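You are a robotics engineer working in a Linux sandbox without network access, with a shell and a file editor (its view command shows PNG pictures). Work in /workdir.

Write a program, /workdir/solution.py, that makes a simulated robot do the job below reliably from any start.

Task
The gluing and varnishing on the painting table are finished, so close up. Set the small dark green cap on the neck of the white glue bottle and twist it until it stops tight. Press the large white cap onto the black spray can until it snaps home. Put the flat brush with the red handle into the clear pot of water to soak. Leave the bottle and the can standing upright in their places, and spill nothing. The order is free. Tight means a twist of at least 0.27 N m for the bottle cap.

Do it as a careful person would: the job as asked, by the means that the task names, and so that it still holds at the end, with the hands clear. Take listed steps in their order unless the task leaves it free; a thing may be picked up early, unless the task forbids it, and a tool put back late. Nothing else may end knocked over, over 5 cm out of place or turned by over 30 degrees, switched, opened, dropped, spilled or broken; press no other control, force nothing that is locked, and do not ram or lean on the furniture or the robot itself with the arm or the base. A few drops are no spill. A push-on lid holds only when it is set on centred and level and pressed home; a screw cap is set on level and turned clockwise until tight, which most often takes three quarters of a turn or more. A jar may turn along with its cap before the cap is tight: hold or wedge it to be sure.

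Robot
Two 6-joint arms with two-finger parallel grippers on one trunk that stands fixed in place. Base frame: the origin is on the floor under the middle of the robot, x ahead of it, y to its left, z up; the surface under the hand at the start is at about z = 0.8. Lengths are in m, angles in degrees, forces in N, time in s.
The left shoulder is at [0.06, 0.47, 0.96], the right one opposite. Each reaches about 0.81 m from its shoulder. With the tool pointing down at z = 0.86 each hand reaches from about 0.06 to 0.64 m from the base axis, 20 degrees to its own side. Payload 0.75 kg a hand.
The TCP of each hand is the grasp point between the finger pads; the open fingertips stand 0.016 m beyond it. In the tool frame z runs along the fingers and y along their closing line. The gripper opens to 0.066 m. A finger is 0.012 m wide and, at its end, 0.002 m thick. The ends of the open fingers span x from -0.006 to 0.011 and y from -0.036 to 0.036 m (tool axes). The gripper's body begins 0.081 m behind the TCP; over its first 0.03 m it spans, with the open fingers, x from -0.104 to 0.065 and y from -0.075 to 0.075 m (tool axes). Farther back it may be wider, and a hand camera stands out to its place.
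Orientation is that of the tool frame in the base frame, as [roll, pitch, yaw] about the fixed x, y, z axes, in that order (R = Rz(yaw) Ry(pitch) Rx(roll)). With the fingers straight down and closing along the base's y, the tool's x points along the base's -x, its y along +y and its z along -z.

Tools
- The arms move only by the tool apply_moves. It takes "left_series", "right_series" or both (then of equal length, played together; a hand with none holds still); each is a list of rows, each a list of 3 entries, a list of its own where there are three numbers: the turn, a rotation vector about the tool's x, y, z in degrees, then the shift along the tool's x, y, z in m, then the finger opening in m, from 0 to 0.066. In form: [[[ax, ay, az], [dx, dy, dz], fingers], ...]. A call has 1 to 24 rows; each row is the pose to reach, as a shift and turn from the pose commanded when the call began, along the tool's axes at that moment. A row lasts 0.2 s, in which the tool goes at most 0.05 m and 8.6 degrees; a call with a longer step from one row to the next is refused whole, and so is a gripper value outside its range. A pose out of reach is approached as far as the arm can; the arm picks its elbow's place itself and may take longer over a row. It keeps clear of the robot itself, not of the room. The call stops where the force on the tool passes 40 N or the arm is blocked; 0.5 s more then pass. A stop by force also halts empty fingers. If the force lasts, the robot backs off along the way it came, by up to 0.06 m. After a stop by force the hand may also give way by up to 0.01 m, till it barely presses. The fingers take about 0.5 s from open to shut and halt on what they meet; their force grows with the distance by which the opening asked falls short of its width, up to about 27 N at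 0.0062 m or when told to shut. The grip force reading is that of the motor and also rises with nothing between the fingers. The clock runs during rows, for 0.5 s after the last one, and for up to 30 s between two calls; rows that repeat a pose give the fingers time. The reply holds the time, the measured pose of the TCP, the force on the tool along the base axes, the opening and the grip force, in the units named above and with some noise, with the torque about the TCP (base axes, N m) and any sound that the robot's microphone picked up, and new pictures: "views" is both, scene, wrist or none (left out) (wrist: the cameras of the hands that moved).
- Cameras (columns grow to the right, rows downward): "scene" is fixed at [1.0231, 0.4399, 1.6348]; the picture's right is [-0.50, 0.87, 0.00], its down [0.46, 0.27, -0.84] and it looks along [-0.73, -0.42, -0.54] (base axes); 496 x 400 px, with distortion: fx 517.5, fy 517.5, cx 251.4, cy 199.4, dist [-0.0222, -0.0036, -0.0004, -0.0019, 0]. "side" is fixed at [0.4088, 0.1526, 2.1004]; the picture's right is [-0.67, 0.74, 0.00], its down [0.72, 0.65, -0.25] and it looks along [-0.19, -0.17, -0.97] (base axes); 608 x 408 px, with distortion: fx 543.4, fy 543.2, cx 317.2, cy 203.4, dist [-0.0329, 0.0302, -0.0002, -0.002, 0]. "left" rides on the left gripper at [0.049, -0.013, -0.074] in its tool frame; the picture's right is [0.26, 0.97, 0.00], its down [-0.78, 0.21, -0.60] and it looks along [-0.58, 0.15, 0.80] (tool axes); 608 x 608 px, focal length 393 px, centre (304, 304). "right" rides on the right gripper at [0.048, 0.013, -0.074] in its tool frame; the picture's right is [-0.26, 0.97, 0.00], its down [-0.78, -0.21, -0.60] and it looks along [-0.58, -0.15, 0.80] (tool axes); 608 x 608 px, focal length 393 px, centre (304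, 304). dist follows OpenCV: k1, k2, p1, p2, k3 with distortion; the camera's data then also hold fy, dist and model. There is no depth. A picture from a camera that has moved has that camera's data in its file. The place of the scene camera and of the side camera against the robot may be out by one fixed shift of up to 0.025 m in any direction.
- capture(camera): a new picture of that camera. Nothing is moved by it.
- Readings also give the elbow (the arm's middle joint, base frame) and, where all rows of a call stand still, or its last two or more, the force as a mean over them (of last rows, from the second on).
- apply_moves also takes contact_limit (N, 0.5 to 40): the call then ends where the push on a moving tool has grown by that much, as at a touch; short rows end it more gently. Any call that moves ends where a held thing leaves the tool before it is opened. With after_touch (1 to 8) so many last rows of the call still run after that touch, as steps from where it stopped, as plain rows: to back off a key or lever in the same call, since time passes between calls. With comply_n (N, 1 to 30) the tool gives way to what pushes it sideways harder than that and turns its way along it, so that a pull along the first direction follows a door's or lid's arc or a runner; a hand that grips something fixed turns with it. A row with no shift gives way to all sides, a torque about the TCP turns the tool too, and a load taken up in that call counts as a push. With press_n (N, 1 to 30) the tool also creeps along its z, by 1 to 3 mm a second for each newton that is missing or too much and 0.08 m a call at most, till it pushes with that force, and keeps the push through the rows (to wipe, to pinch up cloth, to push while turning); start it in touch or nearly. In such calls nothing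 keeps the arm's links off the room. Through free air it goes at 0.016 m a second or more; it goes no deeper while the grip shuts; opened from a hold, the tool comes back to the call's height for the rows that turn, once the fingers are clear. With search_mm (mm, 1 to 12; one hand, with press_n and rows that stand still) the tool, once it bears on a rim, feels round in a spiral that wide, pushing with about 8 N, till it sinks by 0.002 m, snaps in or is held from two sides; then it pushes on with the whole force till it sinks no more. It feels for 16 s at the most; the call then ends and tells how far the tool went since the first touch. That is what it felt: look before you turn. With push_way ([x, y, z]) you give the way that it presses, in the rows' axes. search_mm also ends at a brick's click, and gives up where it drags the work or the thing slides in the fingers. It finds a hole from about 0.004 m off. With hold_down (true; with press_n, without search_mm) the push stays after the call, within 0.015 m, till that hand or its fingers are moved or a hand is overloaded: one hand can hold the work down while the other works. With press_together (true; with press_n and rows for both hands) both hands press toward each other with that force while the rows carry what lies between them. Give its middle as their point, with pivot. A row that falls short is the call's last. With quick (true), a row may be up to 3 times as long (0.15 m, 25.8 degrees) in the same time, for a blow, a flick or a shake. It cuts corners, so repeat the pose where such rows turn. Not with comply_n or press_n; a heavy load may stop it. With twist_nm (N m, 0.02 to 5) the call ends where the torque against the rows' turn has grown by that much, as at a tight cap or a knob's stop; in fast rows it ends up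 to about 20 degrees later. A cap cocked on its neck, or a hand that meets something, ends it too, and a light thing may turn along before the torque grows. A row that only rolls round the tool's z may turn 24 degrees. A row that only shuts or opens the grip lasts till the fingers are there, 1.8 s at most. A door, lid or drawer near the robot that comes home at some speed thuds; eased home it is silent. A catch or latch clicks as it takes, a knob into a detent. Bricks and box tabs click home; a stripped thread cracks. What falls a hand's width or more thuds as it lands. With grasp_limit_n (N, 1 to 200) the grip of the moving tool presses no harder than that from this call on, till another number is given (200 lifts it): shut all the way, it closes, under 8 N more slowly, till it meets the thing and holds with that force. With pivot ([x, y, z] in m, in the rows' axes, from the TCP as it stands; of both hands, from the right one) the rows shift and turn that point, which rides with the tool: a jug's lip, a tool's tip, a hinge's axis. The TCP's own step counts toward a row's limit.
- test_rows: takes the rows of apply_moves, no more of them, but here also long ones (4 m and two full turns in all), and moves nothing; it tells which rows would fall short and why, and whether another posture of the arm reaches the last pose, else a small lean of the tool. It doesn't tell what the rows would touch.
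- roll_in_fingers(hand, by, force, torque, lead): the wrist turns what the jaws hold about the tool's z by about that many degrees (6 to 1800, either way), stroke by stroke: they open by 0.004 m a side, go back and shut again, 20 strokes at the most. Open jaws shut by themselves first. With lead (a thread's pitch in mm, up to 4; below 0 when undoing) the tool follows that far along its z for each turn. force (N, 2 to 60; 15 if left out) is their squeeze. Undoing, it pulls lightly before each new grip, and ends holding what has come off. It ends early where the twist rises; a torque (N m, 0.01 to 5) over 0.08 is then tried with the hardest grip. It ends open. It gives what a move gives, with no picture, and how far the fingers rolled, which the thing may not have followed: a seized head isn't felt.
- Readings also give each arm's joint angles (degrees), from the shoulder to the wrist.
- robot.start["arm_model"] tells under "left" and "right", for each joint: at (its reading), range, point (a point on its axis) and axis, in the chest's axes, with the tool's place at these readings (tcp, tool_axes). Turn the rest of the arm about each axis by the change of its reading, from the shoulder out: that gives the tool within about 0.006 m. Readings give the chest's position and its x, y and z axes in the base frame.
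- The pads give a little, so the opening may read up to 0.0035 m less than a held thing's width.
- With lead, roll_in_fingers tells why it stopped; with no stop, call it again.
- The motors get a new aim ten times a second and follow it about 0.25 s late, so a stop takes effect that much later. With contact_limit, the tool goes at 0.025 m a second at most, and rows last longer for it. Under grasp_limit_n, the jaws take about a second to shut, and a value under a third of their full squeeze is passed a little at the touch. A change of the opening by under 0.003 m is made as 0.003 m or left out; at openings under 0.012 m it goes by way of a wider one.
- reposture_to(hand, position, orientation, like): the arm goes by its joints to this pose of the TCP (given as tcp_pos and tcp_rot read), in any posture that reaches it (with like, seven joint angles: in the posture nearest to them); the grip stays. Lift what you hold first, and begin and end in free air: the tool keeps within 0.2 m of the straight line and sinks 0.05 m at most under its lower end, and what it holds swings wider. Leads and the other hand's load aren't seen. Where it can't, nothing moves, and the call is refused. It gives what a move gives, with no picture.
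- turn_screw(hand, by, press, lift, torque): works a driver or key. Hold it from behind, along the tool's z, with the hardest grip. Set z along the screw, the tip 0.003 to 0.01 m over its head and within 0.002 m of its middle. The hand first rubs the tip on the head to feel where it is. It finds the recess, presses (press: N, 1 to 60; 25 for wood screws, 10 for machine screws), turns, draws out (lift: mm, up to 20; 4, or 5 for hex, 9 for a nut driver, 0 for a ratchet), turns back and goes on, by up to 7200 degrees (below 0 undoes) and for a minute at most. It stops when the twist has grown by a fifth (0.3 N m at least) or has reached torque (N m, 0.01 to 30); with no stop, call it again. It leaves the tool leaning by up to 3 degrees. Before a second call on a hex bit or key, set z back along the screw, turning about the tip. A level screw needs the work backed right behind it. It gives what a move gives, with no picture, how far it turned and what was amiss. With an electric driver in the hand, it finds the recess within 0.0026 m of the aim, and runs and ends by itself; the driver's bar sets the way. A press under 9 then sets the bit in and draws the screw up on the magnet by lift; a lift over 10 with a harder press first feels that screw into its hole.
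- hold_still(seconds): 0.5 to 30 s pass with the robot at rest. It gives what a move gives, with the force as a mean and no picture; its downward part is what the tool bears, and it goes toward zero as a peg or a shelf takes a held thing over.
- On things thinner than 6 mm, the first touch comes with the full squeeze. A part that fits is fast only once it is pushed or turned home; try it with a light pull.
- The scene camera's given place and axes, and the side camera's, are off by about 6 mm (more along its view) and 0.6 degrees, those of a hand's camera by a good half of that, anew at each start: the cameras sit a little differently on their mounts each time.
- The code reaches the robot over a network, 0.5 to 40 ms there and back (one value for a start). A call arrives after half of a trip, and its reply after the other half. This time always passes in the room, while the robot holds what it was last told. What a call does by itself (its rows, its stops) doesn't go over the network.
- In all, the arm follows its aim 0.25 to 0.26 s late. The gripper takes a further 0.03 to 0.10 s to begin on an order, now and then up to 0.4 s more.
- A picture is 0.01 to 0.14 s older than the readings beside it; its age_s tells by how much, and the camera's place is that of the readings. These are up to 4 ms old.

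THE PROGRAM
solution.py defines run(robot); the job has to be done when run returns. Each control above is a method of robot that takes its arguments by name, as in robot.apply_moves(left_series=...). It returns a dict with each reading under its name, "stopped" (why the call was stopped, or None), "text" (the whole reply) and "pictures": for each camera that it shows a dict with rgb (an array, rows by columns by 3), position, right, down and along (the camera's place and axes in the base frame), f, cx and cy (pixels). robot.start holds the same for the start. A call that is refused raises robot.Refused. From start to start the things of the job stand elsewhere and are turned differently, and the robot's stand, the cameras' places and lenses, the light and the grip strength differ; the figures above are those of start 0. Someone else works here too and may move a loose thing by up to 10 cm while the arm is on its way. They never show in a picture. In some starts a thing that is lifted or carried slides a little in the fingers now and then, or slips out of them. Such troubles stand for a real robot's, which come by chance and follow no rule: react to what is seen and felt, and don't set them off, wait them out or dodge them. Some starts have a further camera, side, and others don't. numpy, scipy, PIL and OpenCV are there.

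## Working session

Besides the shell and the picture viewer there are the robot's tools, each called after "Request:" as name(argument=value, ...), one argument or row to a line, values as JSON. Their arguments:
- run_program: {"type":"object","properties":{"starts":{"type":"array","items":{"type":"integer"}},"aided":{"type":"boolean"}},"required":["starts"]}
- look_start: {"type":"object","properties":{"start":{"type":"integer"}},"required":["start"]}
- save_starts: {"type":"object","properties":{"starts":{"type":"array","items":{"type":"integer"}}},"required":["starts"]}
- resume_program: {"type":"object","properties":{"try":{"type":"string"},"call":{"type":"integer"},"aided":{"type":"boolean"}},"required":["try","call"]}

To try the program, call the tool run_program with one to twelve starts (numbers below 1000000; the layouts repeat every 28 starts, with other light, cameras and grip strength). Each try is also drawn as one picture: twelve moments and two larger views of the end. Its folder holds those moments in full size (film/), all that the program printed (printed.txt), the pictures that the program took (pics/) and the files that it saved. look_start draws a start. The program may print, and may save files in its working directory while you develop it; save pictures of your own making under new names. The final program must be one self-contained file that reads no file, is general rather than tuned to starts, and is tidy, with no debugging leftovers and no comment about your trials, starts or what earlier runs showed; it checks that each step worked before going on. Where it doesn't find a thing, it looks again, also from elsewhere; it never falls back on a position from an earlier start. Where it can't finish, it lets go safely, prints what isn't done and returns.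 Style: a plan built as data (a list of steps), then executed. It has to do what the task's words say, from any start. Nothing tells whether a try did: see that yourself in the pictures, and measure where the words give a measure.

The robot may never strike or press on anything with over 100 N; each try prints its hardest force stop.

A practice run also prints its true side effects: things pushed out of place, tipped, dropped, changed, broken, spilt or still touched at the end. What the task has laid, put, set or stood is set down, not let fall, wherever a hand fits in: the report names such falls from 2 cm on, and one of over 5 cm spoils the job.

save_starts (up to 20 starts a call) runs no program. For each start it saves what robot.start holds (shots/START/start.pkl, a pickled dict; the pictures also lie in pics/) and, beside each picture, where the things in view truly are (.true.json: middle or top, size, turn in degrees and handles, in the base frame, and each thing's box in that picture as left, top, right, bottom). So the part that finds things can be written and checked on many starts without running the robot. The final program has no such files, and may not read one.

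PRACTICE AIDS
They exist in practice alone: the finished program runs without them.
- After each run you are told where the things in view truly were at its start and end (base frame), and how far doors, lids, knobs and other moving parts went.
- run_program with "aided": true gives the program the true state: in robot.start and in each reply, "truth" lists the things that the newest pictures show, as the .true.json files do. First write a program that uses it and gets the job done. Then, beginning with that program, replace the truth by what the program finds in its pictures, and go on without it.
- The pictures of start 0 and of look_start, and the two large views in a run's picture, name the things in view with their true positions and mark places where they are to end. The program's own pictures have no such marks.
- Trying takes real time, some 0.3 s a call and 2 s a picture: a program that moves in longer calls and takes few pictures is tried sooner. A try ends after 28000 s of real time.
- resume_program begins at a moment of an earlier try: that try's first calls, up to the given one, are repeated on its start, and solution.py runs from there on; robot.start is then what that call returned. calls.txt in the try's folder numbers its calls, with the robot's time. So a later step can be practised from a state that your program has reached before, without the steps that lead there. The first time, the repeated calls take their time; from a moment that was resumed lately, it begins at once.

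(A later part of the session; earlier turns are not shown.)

```bash
cd /workdir/dev/src; wc -l *; cat 6_scene.py
```

```text
  129 1_geometry.py
  408 2_arm.py
  136 3_vision.py
   89 4_calibration.py
  186 5_things.py
  318 6_scene.py
  385 7_job.py
   53 8_plan.py
 1704 total
# ---------------------------------------------------------------- the scene

SURVEY = np.array([[72, 14, 50, -26, 114, -10], [52, -8, 90, -30, 102, -42],
                   [60, -28, 104, -28, 95, -62], [2, -30, 100, 25, 98, -85],
                   [10, 13, 58, 31, 108, -125], [28, 15, 55, 31, 112, 100],
                   [30, -20, 92, 0, 106, 45]], float)
PARKED = SURVEY[-1]
OTHER_ANGLES = np.array([[0, 0, 0, 0, 0, 0], [7, 0, 0, 0, -10, 25], [-7, 0, 0, 0, -10, -25]])
WORK_AREA = block((0.25, 0.55, -0.3, 0.3, 0), (0.25, 0.55, -0.3, 0.3, 0), 0.02)
GLIMPSED, SEEN, SURELY_SEEN = 0.3, 0.42, 0.55  # shares of an outline that have to lie on edges
SMALL_OPENING = 0.048  # for the bottle's neck, its cap and the brush
VANTAGE_SHIFTS = np.array([(x, y, z) for x in np.linspace(-0.15, 0.15, 13)
                           for y in np.linspace(-0.15, 0.15, 13) for z in (0.03, 0.06, 0.1, 0.14)])
VANTAGE_TURNS = [(yaw, pitch) for yaw in (0, 45, -45, 90, -90) for pitch in (0, 25, -25, 50, -50)]
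SLIP = np.array([0.005, 0.001, 0.005, 1, 5, 1])  # how a thing may shift and turn in the jaws


def has_moved(before, after, tolerance=0.008):
    step = before.offset_to(after)
    return np.linalg.norm(step[:3] * [1, 1, 0.5]) > tolerance or np.linalg.norm(step[3:]) > 5


class Thing:
    def __init__(self, name):
        self.name, self.shape = name, SHAPES[name]
        self.pose = None  # while it is held: where it is to be set down
        self.home = None  # where it was before the robot moved it
        self.on_table = True

    @property
    def spread(self):
        """How far it may be from where it was last seen."""
        return np.array([0.006, 0.006, 0.0015, 0, 0, 4 * (len(self.shape.yaws) > 1)])


class Scene:
    """Where the things and the arms are, and how to look for them and get to them."""

    def __init__(self, robot):
        self.robot = robot
        self.arms = self.left, self.right = Arm(robot, 'left'), Arm(robot, 'right')
        self.things = {name: Thing(name) for name in SHAPES}
        self.table_edge = None
        self.angles = cycle(OTHER_ANGLES)

    def bearer(self, thing):
        return next((arm for arm in self.arms if arm.held is thing), None)

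    def pose_of(self, thing):
        arm = self.bearer(thing)
        return arm.pose @ arm.hold if arm else thing.pose

    def cloud(self, thing):
        pose = self.pose_of(thing)
        return pose(thing.shape.points) if pose else WORK_AREA + UP * (TABLE + thing.shape.height)

    def others(self, *things):
        return [other for other in self.things.values() if other not in things]

    def partner(self, arm):
        return self.left if arm is self.right else self.right

    def nearest_arm(self, point):
        return min(self.arms, key=lambda arm: np.linalg.norm(point - arm.shoulder))

    def obstacles(self, arm, *spared, opening=None):
        """What is in an arm's way. The spared things do not count, be they held or not."""
        clouds = [self.cloud(thing) for thing in self.others(arm.held, *spared)]
        load = arm.load[:0] if arm.held in spared else arm.load
        return Obstacles(arm, clouds, self.partner(arm), opening or arm.width, load)

    def travel(self, arm, posture):
        arm.sweep(self.obstacles(arm).route(posture))

    def highest_first(self):
        return sorted(self.arms, key=lambda arm: -arm.pose.p[2])

    def park(self, *arms):
        for arm in arms or self.highest_first():
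            if np.abs(arm.q - PARKED).max() > 10:
                self.travel(arm, PARKED)

    # Looking

    def snap(self, arm):
        view = View(arm, self.robot.capture(camera=arm.name)['pictures'][arm.name])
        view.cover_fingers()
        return view

    def unhidden(self, view, thing):
        """A copy of the view without what stands between the camera and a thing."""
        def distance(other):
            return np.linalg.norm((self.pose_of(other).p - view.pose.p)[:2])

        view, partner = copy(view), self.partner(view.arm)
        view.free = view.free.copy()
        for other in self.others(thing):
            pose = self.pose_of(other)
            if pose and not other.shape.clear and (other is view.arm.held or (
                    thing.pose and other.shape.height > 0.1 and distance(other) < distance(thing))):
                view.cover(other.shape.points, pose)
        if partner.opening == 0:
            for finger in both_fingers(FINGER, partner.width):
                view.cover(finger, partner.pose)
        return view

    def locate(self, thing, views):
        """Find a thing anywhere on the table; tell whether it was seen."""
        views = [self.unhidden(view, thing) for view in views]
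        guesses = [guess for guess in candidates(thing.shape, views)
                   if guess.p[0] > self.table_edge and thing.shape.has_colour(views, guess)]
        for poses, needed in (([thing.pose] * bool(thing.pose), SURELY_SEEN),
                              (guesses, SEEN), ([thing.pose] * bool(thing.pose), GLIMPSED)):
            pose, support = best_fit(fit_shape(thing.shape, pose, thing.spread, views)
                                     for pose in poses)
            if support >= needed:
                thing.pose = pose
                return True
        return False

    def spot(self, thing, view):
        """Look for a thing close to its place; tell whether it was seen."""
        pose, support = track(thing.shape, thing.pose, thing.spread, self.unhidden(view, thing))
        surprise = sum(has_moved(thing.pose, pose, tolerance) for tolerance in (0.003, 0.008))
        if support < (GLIMPSED, SEEN, SURELY_SEEN)[surprise]:
            return False
        thing.pose = pose
        return True

    def confirm(self, arm, thing):
        """Make sure that a thing that was just let go stands on the table."""
        if not self.spot(thing, self.snap(arm)):
            self.search([thing])

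    def seems_gone(self, thing, view):
        """Whether a view shows a thing's place well enough, but not the thing."""
        view = self.unhidden(view, thing)
        if len(view.trace(thing.shape.outline, thing.pose)[0]) < 100:
            return False
        pose, support = track(thing.shape, thing.pose, thing.spread / 3, view)
        return support <= GLIMPSED or has_moved(thing.pose, pose)

    def look_around(self):
        """Views of the table from both hands, at new angles each time."""
        views, angles = [], next(self.angles)
        for arm in self.arms:
            self.park(self.partner(arm))
            for posture in SURVEY + angles:
                self.travel(arm, posture)
                views.append(self.snap(arm))
        self.park()
        return views

    def locate_all(self, views):
        """Bring the places of all things on the table up to date; return those that were seen."""
        return [thing for thing in self.others(self.left.held, self.right.held)
                if thing.on_table and self.locate(thing, views)]

    def survey(self):
        """Look at the table from all sides, calibrate the arms and find the things."""
        views = [View(arm, self.robot.start['pictures'][arm.name]) for arm in self.arms]
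        views += self.look_around()
        for arm in self.arms:
            calibrate_camera(arm, [view for view in views if view.arm is arm])
        for view in views:
            view.cover_fingers()
        calibrate_joints(self.arms, views)
        self.table_edge = table_edge(views)
        self.locate_all(views)

    def search(self, things):
        """Look all over the table once more for these things."""
        seen = self.locate_all(self.look_around())
        missing = [thing.name for thing in things if thing.on_table and thing not in seen]
        if missing:
            raise Trouble('did not find the ' + ' and the '.join(missing))

    def vantage(self, arm, thing, move):
        """A posture near a move's start from which the hand's camera sees the top of a thing."""
        mask = View(arm, self.robot.start['pictures'][arm.name])
        mask.cover_fingers(arm.width)
        mask.cover(arm.load, mask.tool)
        goal = move.poses[0]
        top = thing.pose(np.vstack([points[::3] for points, _ in thing.shape.marks
                                    if points[0, 2] > thing.shape.height - 0.045]))
        options = []
        for yaw, pitch in VANTAGE_TURNS:
            R = turn('z', yaw) @ goal.R @ turn('y', pitch)
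            pixels = mask.project((top - goal.p - VANTAGE_SHIFTS[:, None]) @ R, mask.tool)
            shares = mask.look_up(mask.free, pixels).mean(1)
            costs = (0.15 * (1 - shares) + 0.2 * np.linalg.norm(VANTAGE_SHIFTS, axis=1)
                     + 2e-4 * abs(yaw) + 5e-4 * abs(pitch))
            options += [(cost, [Pose(goal.p + shift, R), goal])
                        for cost, shift in zip(costs[shares > 0.5], VANTAGE_SHIFTS[shares > 0.5])]
        return self.obstacles(arm).choose(options, move.posture).posture

    def approach(self, arm, thing, plan):
        """Go close to a thing and make sure of its place.

        plan() gives the move to be made there. Its poses are returned in the thing's frame: those
        of the tool or, if the hand holds something, those of its load.
        """
        searches = 0
        for _ in range(5):
            move, before, hold = plan(), thing.pose, arm.hold if arm.held else Pose()
            self.travel(arm, self.vantage(arm, thing, move))
            view = self.snap(arm)
            slid = arm.held and self.check_hold(arm, view)
            if not self.spot(thing, view):
                searches += 1
                if searches > 1 or self.partner(arm).opening == 0:
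                    break
                self.search([thing])
            elif not slid and not has_moved(before, thing.pose):
                return [before.inverse() @ pose @ hold for pose in move.poses]
        raise Trouble(f'could not make sure where the {thing.name} is')

    # Handling

    def close_on(self, arm, thing, plan, opening):
        """Close the jaws on a thing. plan() gives the poses that lead up to the grasp."""
        if arm.opening != opening:
            arm.jaws(opening)
        *lead, short, grasp = self.approach(arm, thing, plan)
        for pose in (*lead, short):
            arm.reach(thing.pose @ pose, 0.5)
        if not self.spot(thing, self.snap(arm)):
            raise Trouble(f'the {thing.name} is not where it was')
        arm.reach(thing.pose @ short, 0.3, 0.0007)
        arm.reach(thing.pose @ grasp, 0.25)
        arm.jaws(0.0)
        if not -0.008 < arm.width - thing.shape.width_at(grasp) < 0.005:
            raise Trouble(f'the jaws missed the {thing.name}')

    def pick_up(self, arm, thing, plan, opening, height=0.025):
        self.close_on(arm, thing, plan, opening)
        arm.hold = arm.pose.inverse() @ thing.pose
        self.lift(arm, thing, height)

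    def lift(self, arm, thing, height):
        arm.held = thing
        arm.reach(arm.pose.shifted(height * UP), 0.4)
        self.check_hold(arm, self.snap(arm))

    def check_hold(self, arm, view):
        """See how the held thing sits in the jaws now; tell whether it has slid."""
        shape = arm.held.shape
        (pose, support), tilted = (
            best_fit(track(shape, view.tool, SLIP * [k, 1, k, 1, k * give, 1], view, arm.hold)
                     for k in (1, 2.5)) for give in (0.02, 1))
        if tilted[1] > support and angle_between(tilted[0].axis, pose.axis) > shape.false_tilt:
            pose, support = tilted
        if support < SEEN or arm.is_empty():
            raise Trouble(f'the {arm.held.name} does not sit properly in the jaws')
        before, arm.hold = arm.hold, view.tool.inverse() @ pose
        return has_moved(before, arm.hold, 0.004)

    def deliver(self, arm, thing, plan):
        """Take the held thing to another one, by way of the two poses that plan() gives."""
        for _ in range(3):
            above, goal = self.approach(arm, thing, plan)
            arm.reach(thing.pose @ above @ arm.hold.inverse(), 0.6)
            view = self.snap(arm)
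            if not self.check_hold(arm, view) and not self.seems_gone(thing, view):
                return arm.reach(thing.pose @ goal @ arm.hold.inverse(), 0.3, 0.0007)
        raise Trouble(f'could not line the {arm.held.name} up with the {thing.name}')

    def set_down(self, arm):
        """Lower the held thing to its place on the table and let go of it."""
        thing, place = arm.held, arm.held.pose
        with suppress(Trouble):
            self.check_hold(arm, self.snap(arm))
        arm.reach(place.shifted(0.003 * UP) @ arm.hold.inverse(), 0.4)
        arm.slide(arm.pose.shifted(-0.005 * UP), 0.15)
        self.let_go(arm, way=UP)
        thing.pose = place

    def let_go(self, arm, distance=0.04, way=None):
        """Open the jaws and draw the fingers back, along their length unless a way is given."""
        start = arm.pose
        if arm.held:
            arm.held.pose = start @ arm.hold
        arm.held = None
        arm.jaws(SMALL_OPENING if arm.width < 0.035 else FULLY_OPEN)
        way = -start.axis if way is None else way
        for inward in (0, 0.4, 1):
            goal = start.shifted(distance * (way + inward * unit(arm.shoulder - start.p)))
            if arm.line(arm.q, goal) is not None:
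                return arm.reach(goal, 0.3, 0.005)

    def put_back(self, arm):
        """Take the held thing out of where it is and set it down where it came from."""
        goal = arm.held.pose @ arm.hold.inverse()
        if np.linalg.norm((goal.p - arm.pose.p)[:2]) > 0.02:
            with suppress(Trouble):
                for _ in range(7):
                    if self.obstacles(arm).clearance([arm.q], 0.03) < 0.015:
                        arm.reach(arm.pose.shifted(0.02 * UP), 0.4)
            move = self.obstacles(arm).choose([(0, [goal.shifted(0.04 * UP), goal])], least=0)
            self.travel(arm, move.posture)
        self.set_down(arm)

    def make_safe(self):
        """Empty both hands without dropping anything, and take them out of the way."""
        for arm in self.highest_first():
            if arm.held and not arm.is_empty():
                with suppress(Trouble):
                    self.put_back(arm)
            if arm.held and not arm.is_empty():
                with suppress(Trouble):
                    arm.lower_to_touch()
            if arm.is_empty():
                arm.held = None
            if arm.opening == 0 or self.obstacles(arm).clearance([arm.q]) < 0.015:
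                self.let_go(arm, 0.06)
        self.park()
```

```bash
cd /workdir/dev/src; cat 7_job.py
```

```text
# ---------------------------------------------------------------- the job

CAN_RIM, CAP_SEAT, CAP_TIGHT = 0.189, 0.148, 0.143  # heights of the caps' lower edges once on
CAP_GRIP = 0.02  # the tool's height over the bottle cap's lower edge
LOWEST_GRIP = 0.15  # with the tool any lower, the fingertips rub on the bottle's shoulder
OFF_CENTRE = 0.006  # so far from the middle, the bottle cap is sure to land on the neck's rim
NECK_SHIFTS = [turn('z', 137.5 * k) @ [0.0009 * k ** 0.5, 0, 0] for k in range(14)]  # a spiral
RIM_SHIFTS = np.array([(0, 0, 0), (2, 0, 0), (0, 2, 0), (0, -2, 0), (-2, 0, 0)]) / 1000
BRUSH_LEANS = (20, 25, 12)
BRUSH_RESTS = [(31, 0.036), (23, 0.016), (15, -0.002)]  # lean and tip's place once it is let go
WRIST_BENT_BACK = [0, 0, 0, 0, -40, 0]
STROKE = 288  # how far the wrist rolls in one go
TIGHT = 0.27  # N m
SPOT_SHIFTS = sorted((np.array([x, y, 0]) * 0.02 for x in range(-13, 8) for y in range(-13, 11)),
                     key=np.linalg.norm)


def from_above(arm, point, tilts=(0,)):
    """Ways for a hand to come down on a point: their costs and tool axes."""
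    outward = bearing(point - arm.shoulder)
    return [(2e-4 * tilt + 4e-5 * abs(angle), pointing(outward + angle, tilt))
            for tilt in tilts for angle in range(-150, 151, 10)]


def brush_grasps(places, tilts):
    """Grasps across the lying brush, in its own frame, with their costs."""
    return [(2e-4 * abs(tilt - 25) + 0.1 * abs(x - places[0]),
             Pose([x, 0, Brush.height / 2], pointing(0, tilt, roll)) @ Pose(-PAD_TIP))
            for x in places for tilt in tilts for roll in (0, 180)]


def leaning_brush(lean, ahead, height):
    """The pose in a pot of a brush that leans back, with its tip so far ahead of the middle."""
    R = turn('y', 90 - lean)
    return Pose([ahead, 0, height] - R @ Brush.TIP, R)


def placing(arm, R, point):
    """The tool pose, with axes close to R, at which the held thing stands level on a point."""
    R = swing(R @ arm.hold.axis, UP) @ R
    return Pose(point - R @ arm.hold.p, R)


def backward(pose):
    """The level direction of the hand's camera side."""
    return unit(np.cross(pose.R[:, 1], -UP))


def best_arm(arms, plan):
    """The arm for which plan(arm) finds the best move, or None."""
    scores = {}
    for arm in arms:
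        with suppress(Trouble):
            scores[arm] = plan(arm).score
    return max(scores, key=scores.get, default=None)


class Job(Scene):
    def __init__(self, robot):
        super().__init__(robot)
        self.can, self.can_cap = self.things['can'], self.things['can cap']
        self.bottle, self.bottle_cap = self.things['bottle'], self.things['bottle cap']
        self.pot, self.brush = self.things['pot'], self.things['brush']
        self.twister = None  # the arm that screws the bottle cap on
        self.is_tight = False

    # Moving a thing to where there is room to work on it

    def is_on_table(self, thing, shift):
        """Whether a thing can be shifted so without coming close to the table's edge."""
        return shift[0] >= min(0, self.table_edge + 0.015 - self.cloud(thing)[:, 0].min())

    def low_way(self, arm, thing, spot):
        """Shifts that take a thing to a spot, just above the table."""
        obstacles, shift = self.obstacles(arm, thing), (spot - thing.pose.p) * [1, 1, 0]
        cloud = thing.pose(thing.shape.points[::3])
        room = min(0.012, 0.8 * obstacles.gaps(cloud).min())
        for height, bend in product((0.012, 0.04), (0, 0.05, -0.05, 0.1, -0.1)):
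            middle = shift / 2 + bend * unit(np.cross(UP, shift))
            way = [height * UP, height * UP + middle, height * UP + shift, shift]
            if (self.is_on_table(thing, np.minimum(middle, shift))
                    and obstacles.gaps(cloud + polyline(way, 0.01)[0][:, None]).min() > room):
                return way
        raise Trouble(f'there is no clear way for the {thing.name}')

    def plan_carry(self, arm, thing, spot):
        """A grasp with which the brush or the bottle can be carried to a spot."""
        if thing is self.brush:
            grasps = [(cost, thing.pose @ grasp)
                      for cost, grasp in brush_grasps((-0.05, 0.015, 0.045), range(-40, 41, 20))]
        else:
            top = thing.pose.p + UP * (thing.shape.height - 0.009)
            grasps = [(cost, Pose(top, R) @ Pose(-PAD_END))
                      for cost, R in from_above(arm, top, (0, 12, 24, 36, 48))]
        way = [0.025 * UP, 0 * UP, *self.low_way(arm, thing, spot)]
        options = [(cost, [grasp.shifted(shift) for shift in way]) for cost, grasp in grasps]
        move = self.obstacles(arm, thing, opening=SMALL_OPENING).choose(options)
        return replace(move, poses=move.poses[:2])

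    def carry(self, arm, thing, spot):
        """Move a thing in short stages, so that it is lifted again if it sinks in the jaws."""
        self.pick_up(arm, thing, lambda: self.plan_carry(arm, thing, spot), SMALL_OPENING, 0.012)
        thing.home = thing.home or thing.pose
        way = self.low_way(arm, thing, spot)[:-1]
        for shift in (way[0], *polyline(way, 0.04)[0], way[-1]):
            arm.reach(thing.pose.shifted(shift) @ arm.hold.inverse(), 0.4, 0.004)
            self.check_hold(arm, self.snap(arm))
        thing.pose = thing.pose.over(spot)
        self.set_down(arm)
        self.confirm(arm, thing)

    def make_room(self, thing, suits, arms):
        """Unless suits(room) holds where a thing is, carry it to the nearest spot where it does."""
        here = thing.pose

        def suits_at(shift, room):
            thing.pose = here.shifted(shift)
            suitable, thing.pose = suits(room), here
            return suitable

        if suits(0.012):
            return
        for room, farthest in ((0.018, 0.15), (0.014, 0.3), (LEAST_ROOM, 0.3)):
            for shift in SPOT_SHIFTS:
                if (np.linalg.norm(shift) <= farthest and self.is_on_table(thing, shift)
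                        and suits_at(shift, room)):
                    if not shift.any():
                        return
                    spot = here.p + shift
                    carrier = best_arm(arms, lambda arm: self.plan_carry(arm, thing, spot))
                    if carrier:
                        self.carry(carrier, thing, spot)
                        if not suits(LEAST_ROOM):
                            raise Trouble(f'the {thing.name} came to stand off its new spot')
                        return
        raise Trouble(f'there is no spot with room to work on the {thing.name}')

    # Both caps

    def offer_cap(self, arm, vessel, height, shift=(0, 0, 0)):
        """Bring the held cap down level to a height on its vessel.

        The shift takes it off centre: toward the hand's camera side, and along the closing line.
        """
        def plan():
            tilt = turn('y', np.degrees(np.arcsin(arm.hold.axis[0])))
            points = [vessel.pose.p + UP * z for z in (vessel.shape.height + 0.015, height)]
            options = [(cost, [placing(arm, R @ tilt, point + R @ shift) for point in points])
                       for cost, R in from_above(arm, vessel.pose.p)]
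            return self.obstacles(arm, vessel).choose(options)

        self.deliver(arm, vessel, plan)

    @staticmethod
    def depth(arm, vessel):
        """The height of the held cap's lower edge on its vessel."""
        return (arm.pose @ arm.hold).p[2] - vessel.pose.p[2]

    def leave_cap(self, arm, vessel, height):
        """Let go of the cap; tell whether it sits well. It is then part of the vessel."""
        cap, place = arm.held, arm.held.pose
        self.let_go(arm, 0.05, UP)
        del self.things[cap.name]
        view = self.unhidden(self.snap(arm), vessel)
        pose, capped = track(cap.shape, vessel.pose, vessel.spread, view, Pose(height * UP))
        _, bare = track(vessel.shape, vessel.pose, vessel.spread, view)
        if capped < min(SURELY_SEEN, bare):
            self.things[cap.name], cap.pose = cap, place
            return False
        vessel.pose = vessel.pose.over(pose.p)
        vessel.shape, cap.on_table = vessel.shape.with_cap(cap.shape, height), False
        return True

    # The spray can

    def take_can_cap(self):
        """The cap is nearly as wide as the jaws, so they sweep onto it from the side."""
        arm, cap = self.nearest_arm(self.can_cap.pose.p), self.can_cap
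        over_can = self.can.pose.p + UP * 0.33
        for tilt in range(0, 61, 10):
            posture = arm.solve(Pose(over_can, pointing(bearing(over_can - arm.shoulder), tilt)))
            if posture is not None and arm.at_ease(posture):
                break

        def plan():
            point, options = cap.pose.p + UP * 0.042, []
            for cost, R in from_above(arm, point, [tilt, tilt + 15, tilt + 30]):
                grasp = Pose(point, R) @ Pose(-PAD_MIDDLE)
                beside = grasp.shifted(0.03 * backward(grasp))
                options.append((cost, [beside.shifted(0.04 * UP), beside, grasp]))
            return self.obstacles(arm, cap, opening=FULLY_OPEN).choose(options)

        self.pick_up(arm, cap, plan, FULLY_OPEN)

    def press_can_cap(self):
        """Press the cap until it snaps. If it rides on the rim, lift it and try just beside."""
        arm, can = self.bearer(self.can_cap), self.can

        def has_snapped():
            return 'snap' in arm.reports

        arm.reports = ''
        creep = 0.0005 + 0.009 * arm.hold.axis[0] ** 2  # a leaning hand slips forward as it presses
        for shift in RIM_SHIFTS + [creep, 0, 0]:
            self.offer_cap(arm, can, CAN_RIM + 0.008, shift)
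            arm.press_until(lambda: has_snapped() or self.depth(arm, can) < CAN_RIM - 0.007,
                            range(2, 15, 2))
            arm.press(1, 5)
            if not has_snapped():
                arm.reach(arm.pose.shifted(0.015 * UP), 0.3, 0.005)
                if not has_snapped():
                    arm.reach(arm.pose.shifted(0.045 * UP), 0.4, 0.005)
                    continue
                arm.lower_to_touch()
            if self.leave_cap(arm, can, CAN_RIM):
                return
            raise Trouble('the can cap did not stay on')
        raise Trouble('the can cap did not snap home')

    # The brush

    def plan_dip(self, arm, hold, leans=BRUSH_LEANS, step=5):
        """The brush goes in at the pot's middle and ends leaning away from the hand."""
        pot, options = self.pot, []
        for angle, lean in product(range(-150, 151, step), leans):
            frame = Pose(pot.pose.p, turn('z', bearing(arm.shoulder - pot.pose.p) + angle))
            stances = (leaning_brush(lean, 0, pot.shape.height + 0.02),
                       leaning_brush(lean, (lean - 5) / 1000, 0.011))
            options.append((6e-5 * abs(angle) + 1e-3 * abs(lean - leans[0]),
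                            [frame @ stance @ hold.inverse() for stance in stances]))
        return self.obstacles(arm, self.brush, opening=SMALL_OPENING).choose(options)

    def dipping_grasps(self, arm):
        """The grasps on the handle with which this arm can dip the brush."""
        options = []
        for cost, grasp in brush_grasps((-0.05, -0.065), range(0, 51, 10)):
            with suppress(Trouble):
                room = self.plan_dip(arm, grasp.inverse(), BRUSH_LEANS[:1], 15).room
                options.append((cost + max(AMPLE_ROOM - room, 0), grasp))
        return options

    def take_brush(self):
        brush, grasps = self.brush, {arm: self.dipping_grasps(arm) for arm in self.arms}

        def plan(arm, room=LEAST_ROOM):
            options = [(cost, [(brush.pose @ grasp).shifted(0.025 * UP), brush.pose @ grasp])
                       for cost, grasp in grasps[arm]]
            return self.obstacles(arm, brush, opening=SMALL_OPENING).choose(options, least=room)

        def taker(room=LEAST_ROOM):
            return best_arm(self.arms, lambda arm: plan(arm, room))

        self.make_room(brush, taker, self.arms)
        arm = taker() or self.nearest_arm(brush.pose.p)
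        self.park(self.partner(arm))
        self.pick_up(arm, brush, lambda: plan(arm), SMALL_OPENING, 0.04)

    def dip_brush(self):
        arm, brush = self.bearer(self.brush), self.brush
        self.deliver(arm, self.pot, lambda: self.plan_dip(arm, arm.hold))
        self.let_go(arm, 0.06)
        frame = Pose(self.pot.pose.p, turn('z', bearing(brush.pose.R[:, 0])))
        view, spread = self.snap(arm), np.array([0.003, 0.003, 0.002, 2, 2, 12])
        brush.pose, support = best_fit(
            track(brush.shape, frame, spread, view, leaning_brush(lean, ahead, 0.006))
            for lean, ahead in BRUSH_RESTS)
        if support < SEEN or not brush.shape.has_colour([view], brush.pose):
            self.search([brush])
        if brush.pose.p[2] < TABLE + 0.05:
            raise Trouble('the brush does not stand in the pot')
        brush.on_table = False

    # The glue bottle

    def plan_cap_grasp(self, arm):
        point = self.bottle_cap.pose.p + UP * CAP_GRIP
        options = [(cost, [Pose(point + 0.02 * UP, R), Pose(point, R)])
                   for cost, R in from_above(arm, point)]
        return self.obstacles(arm, self.bottle_cap, opening=SMALL_OPENING).choose(options)

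    def plan_side_grasp(self, arm, least=LEAST_ROOM):
        point, options = self.bottle.pose.p + UP * 0.078, []
        for angle in range(-40, 41, 8):
            grasp = Pose(point, pointing(bearing(point - arm.shoulder) + angle, 82))
            grasp = grasp @ Pose(-PAD_MIDDLE + [0, 0, 0.004])
            options.append((1e-4 * abs(angle), [grasp @ Pose([0, 0, -0.06]), grasp]))
        obstacles = self.obstacles(arm, self.bottle, self.bottle_cap, opening=FULLY_OPEN)
        return obstacles.choose(options, WRIST_BENT_BACK, least)

    def plan_screwing(self, arm):
        """Come down on the cap with the wrist wound up and with room for a whole stroke."""
        point = self.bottle.pose.p + UP * (CAP_SEAT + CAP_GRIP)
        R = pointing(bearing(point - arm.shoulder), 0, -STROKE / 2 - 6)
        poses = [Pose(point + 0.025 * UP, R)] + [Pose(point, R @ turn('z', roll))
                                                 for roll in np.linspace(0, STROKE + 12, 4)]
        move = self.obstacles(arm, self.bottle, opening=SMALL_OPENING).choose([(0, poses)])
        return replace(move, poses=poses[:2])

    def bring_bottle(self):
        """Have the bottle stand where one hand can hold it while the other screws the cap on."""
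        arm = self.twister = self.nearest_arm(self.bottle.pose.p)

        def suits(room):
            with suppress(Trouble):
                self.plan_side_grasp(self.partner(arm), room)
                return self.plan_screwing(arm).room > room and (
                    not self.bottle_cap.on_table or self.plan_cap_grasp(arm).room > room)

        self.make_room(self.bottle, suits, [arm])

    def take_bottle_cap(self):
        arm = self.twister
        self.pick_up(arm, self.bottle_cap, lambda: self.plan_cap_grasp(arm), SMALL_OPENING)

    def seat_bottle_cap(self, arm):
        """Feel the neck's height off centre, then try round the middle till the cap sinks in."""
        def sinks_below(depth):
            return arm.press_until(lambda: self.depth(arm, self.bottle) < depth, (2, 3, 4))

        self.offer_cap(arm, self.bottle, self.bottle.shape.height + 0.004, [0, OFF_CENTRE, 0])
        centred = arm.pose @ Pose([0, -OFF_CENTRE, 0])
        sinks_below(0)
        rim = self.depth(arm, self.bottle)
        centred.p[2] = arm.pose.p[2] + 0.005
        for shift in NECK_SHIFTS:
            arm.reach(centred.over(arm.pose.p).shifted(0.002 * UP), 0.3)
            arm.reach(centred.shifted(shift), 0.3, 0.0007)
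            if sinks_below(rim - 0.0045):
                return arm.press(1, 5)
        raise Trouble('the bottle cap did not slip over the neck')

    def set_bottle_cap(self):
        """Set the cap on the neck. If it comes to sit cocked, take it off and set it on anew."""
        arm, cap = self.twister, self.bottle_cap
        for _ in range(3):
            self.seat_bottle_cap(arm)
            grasp = arm.pose.shifted(-0.003 * UP)
            if self.leave_cap(arm, self.bottle, CAP_SEAT):
                return
            arm.reach(grasp, 0.3, 0.001)
            arm.jaws(0.0)
            if arm.width < 2 * cap.shape.radius - 0.004:
                raise Trouble('the bottle cap fell off the neck')
            self.lift(arm, cap, 0.03)
        raise Trouble('the bottle cap does not sit level')

    def hold_bottle(self):
        arm = self.partner(self.twister)
        self.close_on(arm, self.bottle, lambda: self.plan_side_grasp(arm), FULLY_OPEN)

    def screw_bottle_cap(self):
        """Turn the cap stroke by stroke until it is tight. The pads slip, sparing the thread."""
        arm, twists = self.twister, []
        self.close_on(arm, self.bottle, lambda: self.plan_screwing(arm), SMALL_OPENING)
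        wound_up = Pose(UP * (TABLE + CAP_SEAT + CAP_GRIP - 0.003), arm.pose.R).over(arm.pose.p)
        for _ in range(5):
            for _ in range(8):
                arm.press(5, 4, arm.clockwise(STROKE / 8))
                if self.partner(arm).is_empty():
                    raise Trouble('the bottle gave way while its cap was turned')
                twists.append(arm.moment[2])
                friction = min(np.median(twists), 0.15)
                if twists[-1] - friction > TIGHT + 0.05 and arm.pose.p[2] > TABLE + LOWEST_GRIP:
                    arm.press(5, 3, arm.clockwise(12))
                    self.bottle.shape = SHAPES['bottle'].with_cap(SHAPES['bottle cap'], CAP_TIGHT)
                    self.is_tight = True
                    return
            arm.jaws(SMALL_OPENING)
            arm.roll(-STROKE)
            arm.reach(wound_up, 0.3, 0.001)
            arm.jaws(0.0)
        raise Trouble('the bottle cap did not get tight')

    def release_bottle(self):
        self.let_go(self.twister)
        self.let_go(self.partner(self.twister), 0.07)
        self.confirm(self.twister, self.bottle)

    def return_bottle(self):
        if self.bottle.home and has_moved(self.bottle.home, self.bottle.pose, 0.015):
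            if not (self.is_tight or self.bottle_cap.on_table):
                raise Trouble('the bottle cannot be carried by a loose cap')
            self.carry(self.twister, self.bottle, self.bottle.home.p)
```

```bash
cd /workdir/dev/src; cat 8_plan.py; cat 2_arm.py
```

```text
# ---------------------------------------------------------------- the plan

@dataclass
class Task:
    goal: str
    things: list  # whose places have to be known
    steps: list
    after: str = ''  # a goal that has to be reached first


SURVEYED, CAP_SET = 'survey the table', 'set the green cap on the glue bottle'
PLAN = [
    Task(SURVEYED, [], [Job.survey]),
    Task('press the white cap onto the spray can', ['can', 'can cap'],
         [Job.take_can_cap, Job.press_can_cap], after=SURVEYED),
    Task('put the brush into the pot', ['pot', 'brush'],
         [Job.park, Job.take_brush, Job.dip_brush], after=SURVEYED),
    Task(CAP_SET, ['bottle', 'bottle cap'],
         [Job.park, Job.bring_bottle, Job.take_bottle_cap, Job.set_bottle_cap], after=SURVEYED),
    Task('twist the green cap tight', ['bottle'],
         [Job.park, Job.hold_bottle, Job.screw_bottle_cap, Job.release_bottle], after=CAP_SET),
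    Task('put the glue bottle back in its place', ['bottle'],
         [Job.park, Job.return_bottle], after=SURVEYED),
    Task('take the hands clear', [], [Job.park]),
]
ATTEMPTS = 6


def carry_out(job, task):
    """Run a task's steps. After any trouble: empty the hands, look afresh and begin again."""
    things = [job.things[name] for name in task.things]
    for attempt in range(ATTEMPTS):
        try:
            if things and (attempt or not all(thing.pose for thing in things)):
                job.search(things)
            for step in task.steps:
                step(job)
            return True
        except Exception as trouble:
            print(f'Trouble while trying to {task.goal}: {trouble}.')
        try:
            job.make_safe()
        except Exception as trouble:
            print(f'Trouble while backing off: {trouble}.')
    return False


def run(robot):
    job, undone = Job(robot), []
    for task in PLAN:
        if task.after in undone or not carry_out(job, task):
            undone.append(task.goal)
    print('Not done: ' + '; '.join(undone) + '.' if undone else 'The painting table is closed up.')
# ---------------------------------------------------------------- the arms

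UPPER_ARM, ELBOW_OFFSET, FOREARM, HAND_LENGTH = 0.3, 0.06, 0.3, 0.1997
LINK_RADIUS = 0.035
JOINT_LOW = np.array([-170, -98, 8, -165, -98, -165])
JOINT_HIGH = np.array([170, 65, 172, 165, 120, 165])
FRICTION_BAND = np.array([0.04, 0.85, 0.2, 0.08, 0.2, 0.06])  # how far a joint trails its command
JOINT_LEVERS = np.radians([0.6, 0.6, 0.5, 0.2, 0.25, 0.12])  # the hand's travel for each degree
WRIST_TO_TOOL = turn('y', 90)
STRAIGHT_WRIST = 12  # within this bend of the wrist, rows cannot steer the arm
FULLY_OPEN = 0.066
PLATFORM_EDGE, PLATFORM_TOP = 0.195, 0.825
LEAST_ROOM, AMPLE_ROOM, SAFE_ROOM = 0.007, 0.025, 0.05

# The hand in its tool frame: finger rail, motor, the two cameras and the wrist.
HAND_BODY = np.vstack([block((*face, z0), (*face, z1), 0.012) for face, z0, z1 in [
    ((-0.017, 0.021, -0.076, 0.076), -0.097, -0.073),
    ((-0.040, 0.018, -0.020, 0.020), -0.135, -0.097),
    ((-0.115, -0.060, -0.023, 0.023), -0.140, -0.095),
    ((0.042, 0.063, -0.027, 0.027), -0.093, -0.070),
    ((-0.022, 0.022, -0.022, 0.022), -0.200, -0.135)]])
# One finger, with its pad in the plane y = 0.
FINGER_BASE = (-0.021, 0.021, 0.0, 0.032)
FINGER = np.vstack([block((*FINGER_BASE, -0.05), (-0.003, 0.007, 0.0, 0.002, 0.016)),
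                    block((*FINGER_BASE, -0.073), (*FINGER_BASE, -0.05), 0.012)])
FINGER_OUTLINE = np.array([[13.7, 15.45, -15.2], [7.4, 2.1, 16.0], [7.4, 0.07, 16.0],
                           [-2.3, -0.04, 15.85], [-17.15, 4.05, -25.2]]) / 1000
PAD_MIDDLE, PAD_END, PAD_TIP = np.array([[0.0025, 0.0, z] for z in (0.0, 0.009, 0.0115)])


def both_fingers(points, opening):
    """Points of one finger, placed on both sides of the jaws."""
    one = points + [0, opening / 2, 0]
    return [one, one * [1, -1, 1]]


class Arm:
    """One arm. Its joint angles q are the true ones: the readings plus the calibrated offsets."""

    def __init__(self, robot, name):
        self.robot, self.name = robot, name
        self.side = 1 if name == 'left' else -1
        self.shoulder = np.array([0.06, 0.47 * self.side, 0.96])
        self.offsets = np.zeros(6)
        self.opening = FULLY_OPEN
        self.reports = ''  # the words of its replies
        self.held = self.hold = None  # the thing in the jaws and its pose in the tool frame
        self.read(robot.start)
        self.command = self.reading
        self.slack = np.zeros(6)  # where each command stands within its joint's friction band
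        self.camera_as_read = self.frames(self.reading)[0].inverse() @ camera_pose(
            robot.start['pictures'][name])
        self.camera = self.camera_as_read

    # Kinematics

    def frames(self, q):
        """The tool's pose, the elbow and the wrist centre at these joint angles."""
        q = np.moveaxis(np.asarray(q, float), -1, 0)
        waist = turn('z', -self.side * q[0])
        elbow = self.shoulder + waist @ turn('y', q[1]) @ [ELBOW_OFFSET, 0, UPPER_ARM]
        forearm = waist @ turn('y', q[1] + q[2] - 90)
        wrist = elbow + FOREARM * forearm[..., 0]
        R = (forearm @ turn('x', -self.side * q[3]) @ turn('y', q[4])
             @ turn('x', -self.side * q[5]) @ WRIST_TO_TOOL)
        return Pose(wrist + HAND_LENGTH * R[..., 2], R), elbow, wrist

    def solve(self, pose, near=None):
        """Joint angles for a pose, with the wrist bent the way that is nearer to near, or None."""
        near = [0, 0, 0, 0, 90, 0] if near is None else near
        x, y, z = pose.p - HAND_LENGTH * pose.axis - self.shoulder
        upper, kink = np.hypot(UPPER_ARM, ELBOW_OFFSET), np.arctan2(ELBOW_OFFSET, UPPER_ARM)
        cosine = (x * x + y * y + z * z - upper ** 2 - FOREARM ** 2) / (2 * upper * FOREARM)
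        if abs(cosine) > 0.97:
            return None
        bend = np.arccos(cosine)
        lean = np.arctan2(np.hypot(x, y), z) - np.arctan2(
            FOREARM * np.sin(bend), upper + FOREARM * cosine)
        waist, shoulder, elbow = np.degrees([np.arctan2(y, x), lean - kink, bend + kink])
        M = (turn('z', waist) @ turn('y', shoulder + elbow - 90)).T @ pose.R @ WRIST_TO_TOOL.T
        choices = [np.r_[waist, shoulder, elbow, np.degrees([
            np.arctan2(s * M[1, 0], -s * M[2, 0]), s * np.arccos(np.clip(M[0, 0], -1, 1)),
            np.arctan2(s * M[0, 1], s * M[0, 2])])] for s in (1, -1)]
        choices = np.array(choices) * [-self.side, 1, 1, -self.side, 1, -self.side]
        q = min(choices, key=lambda q: np.abs(q - near)[3:5].sum())
        return q if np.all(q >= JOINT_LOW) and np.all(q <= JOINT_HIGH) else None

    def sharpen(self, q, pose):
        """Refine coarse joint readings with the finer reading of the tool's pose."""
        weight = np.array([2e4, 2e4, 2e4, 30, 30, 30])
        error, slope = jacobian(lambda a: weight * pose.offset_to(self.frames(a)[0]), q)
        return q - np.linalg.solve(slope.T @ slope + 30 * np.eye(6), slope.T @ error)

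    def line(self, start, goal, spacing=0.01):
        """Joint angles along a straight move from posture start to pose goal, or None."""
        origin = self.frames(start)[0]
        six = origin.offset_to(goal)
        count = int(max(np.linalg.norm(six[:3]) / spacing, np.linalg.norm(six[3:]) / 3)) + 1
        path = [start]
        for k in range(1, count + 1):
            q = self.solve(origin.nudged(six * k / count), path[-1])
            if q is None or np.abs(q - path[-1]).max() > 25:
                return None
            path.append(q)

    def at_ease(self, q):
        """Whether postures keep away from the joints' limits and from a straight wrist or elbow."""
        return bool(np.all((q > JOINT_LOW + [6, 6, 22, 6, 6, 6]) & (q < JOINT_HIGH - 6))
                    and np.all(np.abs(q[..., 4]) > STRAIGHT_WRIST + 3))

    def stopovers(self, start, goal):
        """Easy postures in front of the robot, round the way between two others and above it."""
        dice, count = np.random.default_rng(0), 250
        share, scale = dice.uniform([-0.3, 0.1], [1.3, 1.8], (count, 2)).T[..., None]
        scatter = dice.normal([0, -12, 2, 0, 8, 0], [8, 9, 10, 15, 15, 25], (count, 6))
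        return [q for q in start + share.clip(0, 1) * (goal - start) + scale * scatter
                if self.at_ease(q) and q[1] > -40 and q[2] < 125 and self.frames(q)[0].p[0] > 0.2]

    def link_points(self, q):
        """Points along the middle of the upper arm and the forearm."""
        _, elbow, wrist = self.frames(q)
        share = np.linspace(0, 1, 12)[:, None]
        elbow, wrist = elbow[..., None, :], wrist[..., None, :]
        return np.concatenate([elbow + share * (end - elbow) for end in (self.shoulder, wrist)], -2)

    # Readings

    def read(self, reply):
        def get(key):
            return np.array(reply[f'{self.name}_{key}'], float)
        R = Rotation.from_euler('xyz', get('tcp_rot'), degrees=True).as_matrix()
        self.reading = self.sharpen(np.delete(get('joint angles'), 2), Pose(get('tcp_pos'), R))
        self.width = float(get('gripper_width'))
        self.force, self.moment = get('wrist_force'), get('moment')

    @property
    def q(self):
        return self.reading + self.offsets

    @property
    def pose(self):
        return self.frames(self.q)[0]

    @property
    def load(self):
        """Points of the held thing in the tool frame."""
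        return self.hold(self.held.shape.points) if self.held else np.zeros((0, 3))

    def is_empty(self):
        return self.width < 0.005

    # Motion

    def note(self, reply, command=None):
        """Take in the reply to a move, and the joint command that it ended on if that is known."""
        lag = lag_before = self.command - self.reading
        self.read(reply)
        self.reports += reply['text']
        if command is not None and not reply['stopped']:
            lag = np.clip(command - self.reading, -3, 3)
        self.command = self.reading + lag
        self.slack = np.clip(self.slack + lag - lag_before, -FRICTION_BAND, FRICTION_BAND)

    def play(self, commands, **options):
        """Send up to 24 joint commands as rows."""
        base = self.frames(self.command)[0]
        steps = [base.offset_to(self.frames(command)[0]) for command in commands]
        rows = [[six[3:].tolist(), six[:3].tolist(), self.opening] for six in steps]
        reply = self.robot.apply_moves(**{f'{self.name}_series': rows}, **options)
        self.note(reply, None if 'press_n' in options else commands[-1])
        if reply['stopped']:
            raise Trouble(reply['stopped'])

    def reposture(self, q):
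        """Go to a posture by the joints."""
        command = self.command + q - self.q
        pose = self.frames(command)[0]
        reply = self.robot.reposture_to(
            hand=self.name, position=pose.p.tolist(), like=np.insert(command, 2, 0).tolist(),
            orientation=Rotation.from_matrix(pose.R).as_euler('xyz', degrees=True).tolist())
        self.note(reply, command)
        if reply['stopped'] or np.abs(self.q - q).max() > 15:
            raise Trouble(f'the {self.name} arm did not get to its new posture')

    def follow(self, path, pace=1.0):
        """Move along a path of postures, easing in and out and leading each joint's friction."""
        path = np.vstack([self.q, path[1:]])
        tool = self.frames(path)[0]
        turned = np.linalg.norm(to_rotvec(tool.R[:-1].swapaxes(1, 2) @ tool.R[1:]), axis=1)
        moved = np.linalg.norm(np.diff(tool.p, axis=0), axis=1)
        swung = np.abs(np.diff(path, axis=0)).max(1)
        rows = np.max([moved / 0.018, turned / 4.2, swung / 5], axis=0) / pace
        rows = np.r_[0, np.cumsum(rows + 1e-9)]
        phase = np.linspace(0, 1, int(rows[-1]) + 2)
        marks = rows[-1] * (phase - 0.6 * np.sin(2 * np.pi * phase) / (2 * np.pi))
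        postures = np.stack([np.interp(marks, rows, joint) for joint in path.T], 1)
        aims, slack = [self.q + self.slack], self.slack
        for previous, q in zip(postures, postures[1:]):
            slack = np.clip(slack + 8 * (q - previous), -FRICTION_BAND, FRICTION_BAND)
            aims.append(q + slack)
        for first in range(0, len(aims) - 1, 24):
            part = np.array(aims[first:first + 25])
            self.play(self.command + part[1:] - part[0])
            if np.linalg.norm(self.frames(part[-1])[0].p - self.pose.p) > 0.045:
                raise Trouble(f'the {self.name} arm fell short')

    def sweep(self, path):
        """Follow a long path, which may lead through postures with a straight wrist."""
        straight = np.abs(path[:, 4]) < STRAIGHT_WRIST
        first = np.r_[straight, True].argmax()
        if first > 1:
            self.follow(path[:first])
        if first < len(path):
            last = first + np.r_[~straight[first:-1], True].argmax()
            self.reposture(path[last])
            if last < len(path) - 1:
                self.sweep(path[last:])

    def slide(self, goal, pace=1.0):
        """Move straight to a pose."""
        path = self.line(self.q, goal)
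        if path is None:
            raise Trouble(f'the {self.name} arm cannot make the move')
        self.follow(path, pace)

    def reach(self, goal, pace=1.0, tolerance=0.002):
        """Move straight to a pose through free air and settle there.

        A hand that hangs low gets further attempts. The big joints stick too much for fine moves,
        so the wrist takes out the last sideways error, with a little roll that works it loose.
        """
        for attempt in range(1, 7):
            self.slide(goal, pace)
            miss = goal.p - self.pose.p
            if np.linalg.norm(miss) < 0.002 or (attempt >= 3 and miss[2] < 0.0035):
                break
        for _ in range(4):
            pose, _, wrist = self.frames(self.q)
            if np.linalg.norm(np.cross(goal.p - pose.p, pose.axis)) < tolerance:
                break
            R = swing(pose.axis, unit(goal.p - wrist)) @ pose.R
            q = self.solve(Pose(wrist + HAND_LENGTH * R[:, 2], R), self.q)
            if q is not None:
                self.follow([self.q, q + [0, 0, 0, 0, 0, 3.5], q])

    def jaws(self, opening):
        self.opening = opening
        self.play([self.command] * 3)

    def clockwise(self, degrees):
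        """The change of the joints that turns the tool clockwise about its fingers."""
        return np.array([0, 0, 0, 0, 0, -self.side * degrees])

    def roll(self, degrees):
        for _ in range(2):
            self.play(np.linspace(self.command, self.command + self.clockwise(degrees / 2), 9)[1:])

    def press(self, force, rows=8, change=0.0):
        """Push straight down, while the joints' commands change by so much."""
        commands = np.linspace(self.command, self.command + change, rows + 1)[1:]
        self.play(commands, press_n=force, push_way=(-self.frames(self.command)[0].R[2]).tolist())

    def press_until(self, done, forces):
        """Push down harder and harder, taking back what the soft joints give way to the side."""
        start = self.pose
        for force in forces:
            q = self.solve(Pose(self.pose.p, start.R).over(start.p), self.q)
            self.press(force, change=0.0 if q is None else q - self.q)
            if done():
                return True
        return False

    def lower_to_touch(self):
        """Go down until the hand or its load bears on something."""
        for _ in range(8):
            height = self.pose.p[2]
            self.press(2, 24)
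            if height - self.pose.p[2] < 0.01:
                return


@dataclass
class Move:
    """Poses to pass through, the posture at the first of them, and the room on the way."""
    poses: list
    posture: np.ndarray
    room: float
    score: float = 0.0


class Obstacles:
    """What an arm has to keep clear of: the things, the other arm and the furniture."""

    def __init__(self, arm, clouds, other, opening, load):
        self.arm, self.ends = arm, np.vstack([*both_fingers(FINGER, opening), load])
        other_hand = other.pose(np.vstack([HAND_BODY, *both_fingers(FINGER, other.width)]))
        self.solids = cKDTree(np.vstack([other_hand, *clouds]), balanced_tree=False)
        self.links = cKDTree(other.link_points(other.q))

    def gaps(self, points, radius=0.0):
        """How far balls round these points are from the nearest obstacle, up to the safe margin."""
        solids, links = (
            tree.query(points, distance_upper_bound=SAFE_ROOM + girth)[0] - girth
            for tree, girth in ((self.solids, radius), (self.links, radius + LINK_RADIUS)))
        return np.minimum(solids, links).clip(None, SAFE_ROOM)

    @staticmethod
    def headroom(points):
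        """Each point's distance from the table top and from the robot's platform."""
        beyond = np.maximum(points[..., [0, 2]] - [PLATFORM_EDGE, PLATFORM_TOP], 0)
        return np.minimum(points[..., 2] - TABLE, np.linalg.norm(beyond, axis=-1))

    def clearance(self, path, dip=0.0, stride=1):
        """The room that arm, hand and load have at each posture of a path.

        The fingers and the load may come closer to the table by dip.
        """
        tool, links = self.arm.frames(path)[0], self.arm.link_points(path)
        body, ends = tool(HAND_BODY[::stride]), tool(self.ends[::stride])
        return np.min([room.min(1) for room in (
            self.gaps(body), self.gaps(ends), self.gaps(links, LINK_RADIUS), self.headroom(body),
            self.headroom(ends) + dip, self.headroom(links) - LINK_RADIUS)], axis=0)

    def rate(self, poses, near, needed):
        """The straight move through poses, if the arm can make it with the needed room."""
        arm = self.arm
        last = arm.solve(poses[-1], near)
        if last is None or not arm.at_ease(last) or self.clearance([last], 0.03, 5) <= needed:
            return None
        path = [arm.solve(poses[0], near)]
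        for pose in poses[1:]:
            leg = None if path[-1] is None else arm.line(path[-1], pose, 0.025)
            path.extend([None] if leg is None else leg[1:])
        if path[-1] is None or not arm.at_ease(np.array(path)):
            return None
        reserve = 0.0007 * (min(q[2] for q in path) - 20)  # a stretched arm is clumsy
        for stride in (7, 1):
            room = min(reserve, self.clearance(path, 0.03, stride).min())
            if room <= needed:
                return None
        return Move(poses, path[0], room)

    def choose(self, options, near=None, least=LEAST_ROOM):
        """Of (cost, poses) pairs, take a cheap one with ample room."""
        best = None
        for cost, poses in sorted(options, key=lambda option: option[0]):
            needed = max(least, best.score + cost) if best else least
            if needed >= AMPLE_ROOM:
                break
            move = self.rate(poses, near, needed)
            if move:
                best = replace(move, score=min(move.room, AMPLE_ROOM) - cost)
        if best is None:
            raise Trouble(f'the {self.arm.name} hand has no room to work')
        return best

    def way_up(self, q, high):
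        """Postures straight up from q that lose no room: all if high, else up to the most room."""
        pose, path = self.arm.frames(q)[0], [q]
        for height in np.arange(0.02, 0.25, 0.02):
            q = self.arm.solve(pose.shifted(height * UP), path[-1])
            if q is None or np.abs(q - path[-1]).max() > 15 or abs(q[4]) < STRAIGHT_WRIST + 3:
                break
            path.append(q)
        room = self.clearance(path).clip(None, 0.04)
        room = room[np.minimum.accumulate(room) > room[0] - 0.003]
        return path[:len(room) if high else room.argmax() + 1]

    def way_across(self, start, goal, wanted):
        """A short path with the wanted room between two postures, by way of stopovers; or None."""
        def span(change):
            return np.linalg.norm(change * JOINT_LEVERS, axis=-1)

        def leg(i, j):
            return np.linspace(stops[i], stops[j], int(lengths[i, j] / 0.015) + 2)

        @cache
        def is_free(i, j):
            path = leg(i, j)
            from_ends = span(path[:, None] - stops[:2])
            needed = np.minimum(wanted, (at_ends + 3 * wanted * from_ends).min(1))
            return all(np.all(self.clearance(path[::k], stride=k) >= needed[::k]) for k in (5, 1))

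        stops = np.array([start, goal, *self.arm.stopovers(start, goal)])
        lengths, at_ends = span(stops[:, None] - stops), self.clearance(stops[:2]) - 0.003
        costs = lengths[0, :, None] + lengths + lengths[1] + 0.3 * (lengths > 0)
        detours = np.transpose(np.unravel_index(costs.argsort(None), costs.shape)).tolist()
        for i, j in islice(((i, j) for i, j in detours if is_free(0, i) and is_free(j, 1)), 100):
            if is_free(i, j):
                return [*leg(0, i), *leg(i, j), *leg(j, 1)]
        return None

    def route(self, goal):
        """A path from the present posture to goal that keeps well clear between its ends."""
        for wanted, high in product((0.035, 0.02, 0.01), (False, True)):
            rise, descent = self.way_up(self.arm.q, high), self.way_up(goal, high)[::-1]
            across = self.way_across(rise[-1], descent[0], wanted)
            if across:
                return np.array([*rise, *across, *descent])
        raise Trouble(f'the {self.arm.name} arm has no clear way')


def camera_pose(picture):
    axes = np.array([picture['right'], picture['down'], picture['along']], float).T
    return Pose(picture['position'], Rotation.from_matrix(axes).as_matrix())
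```

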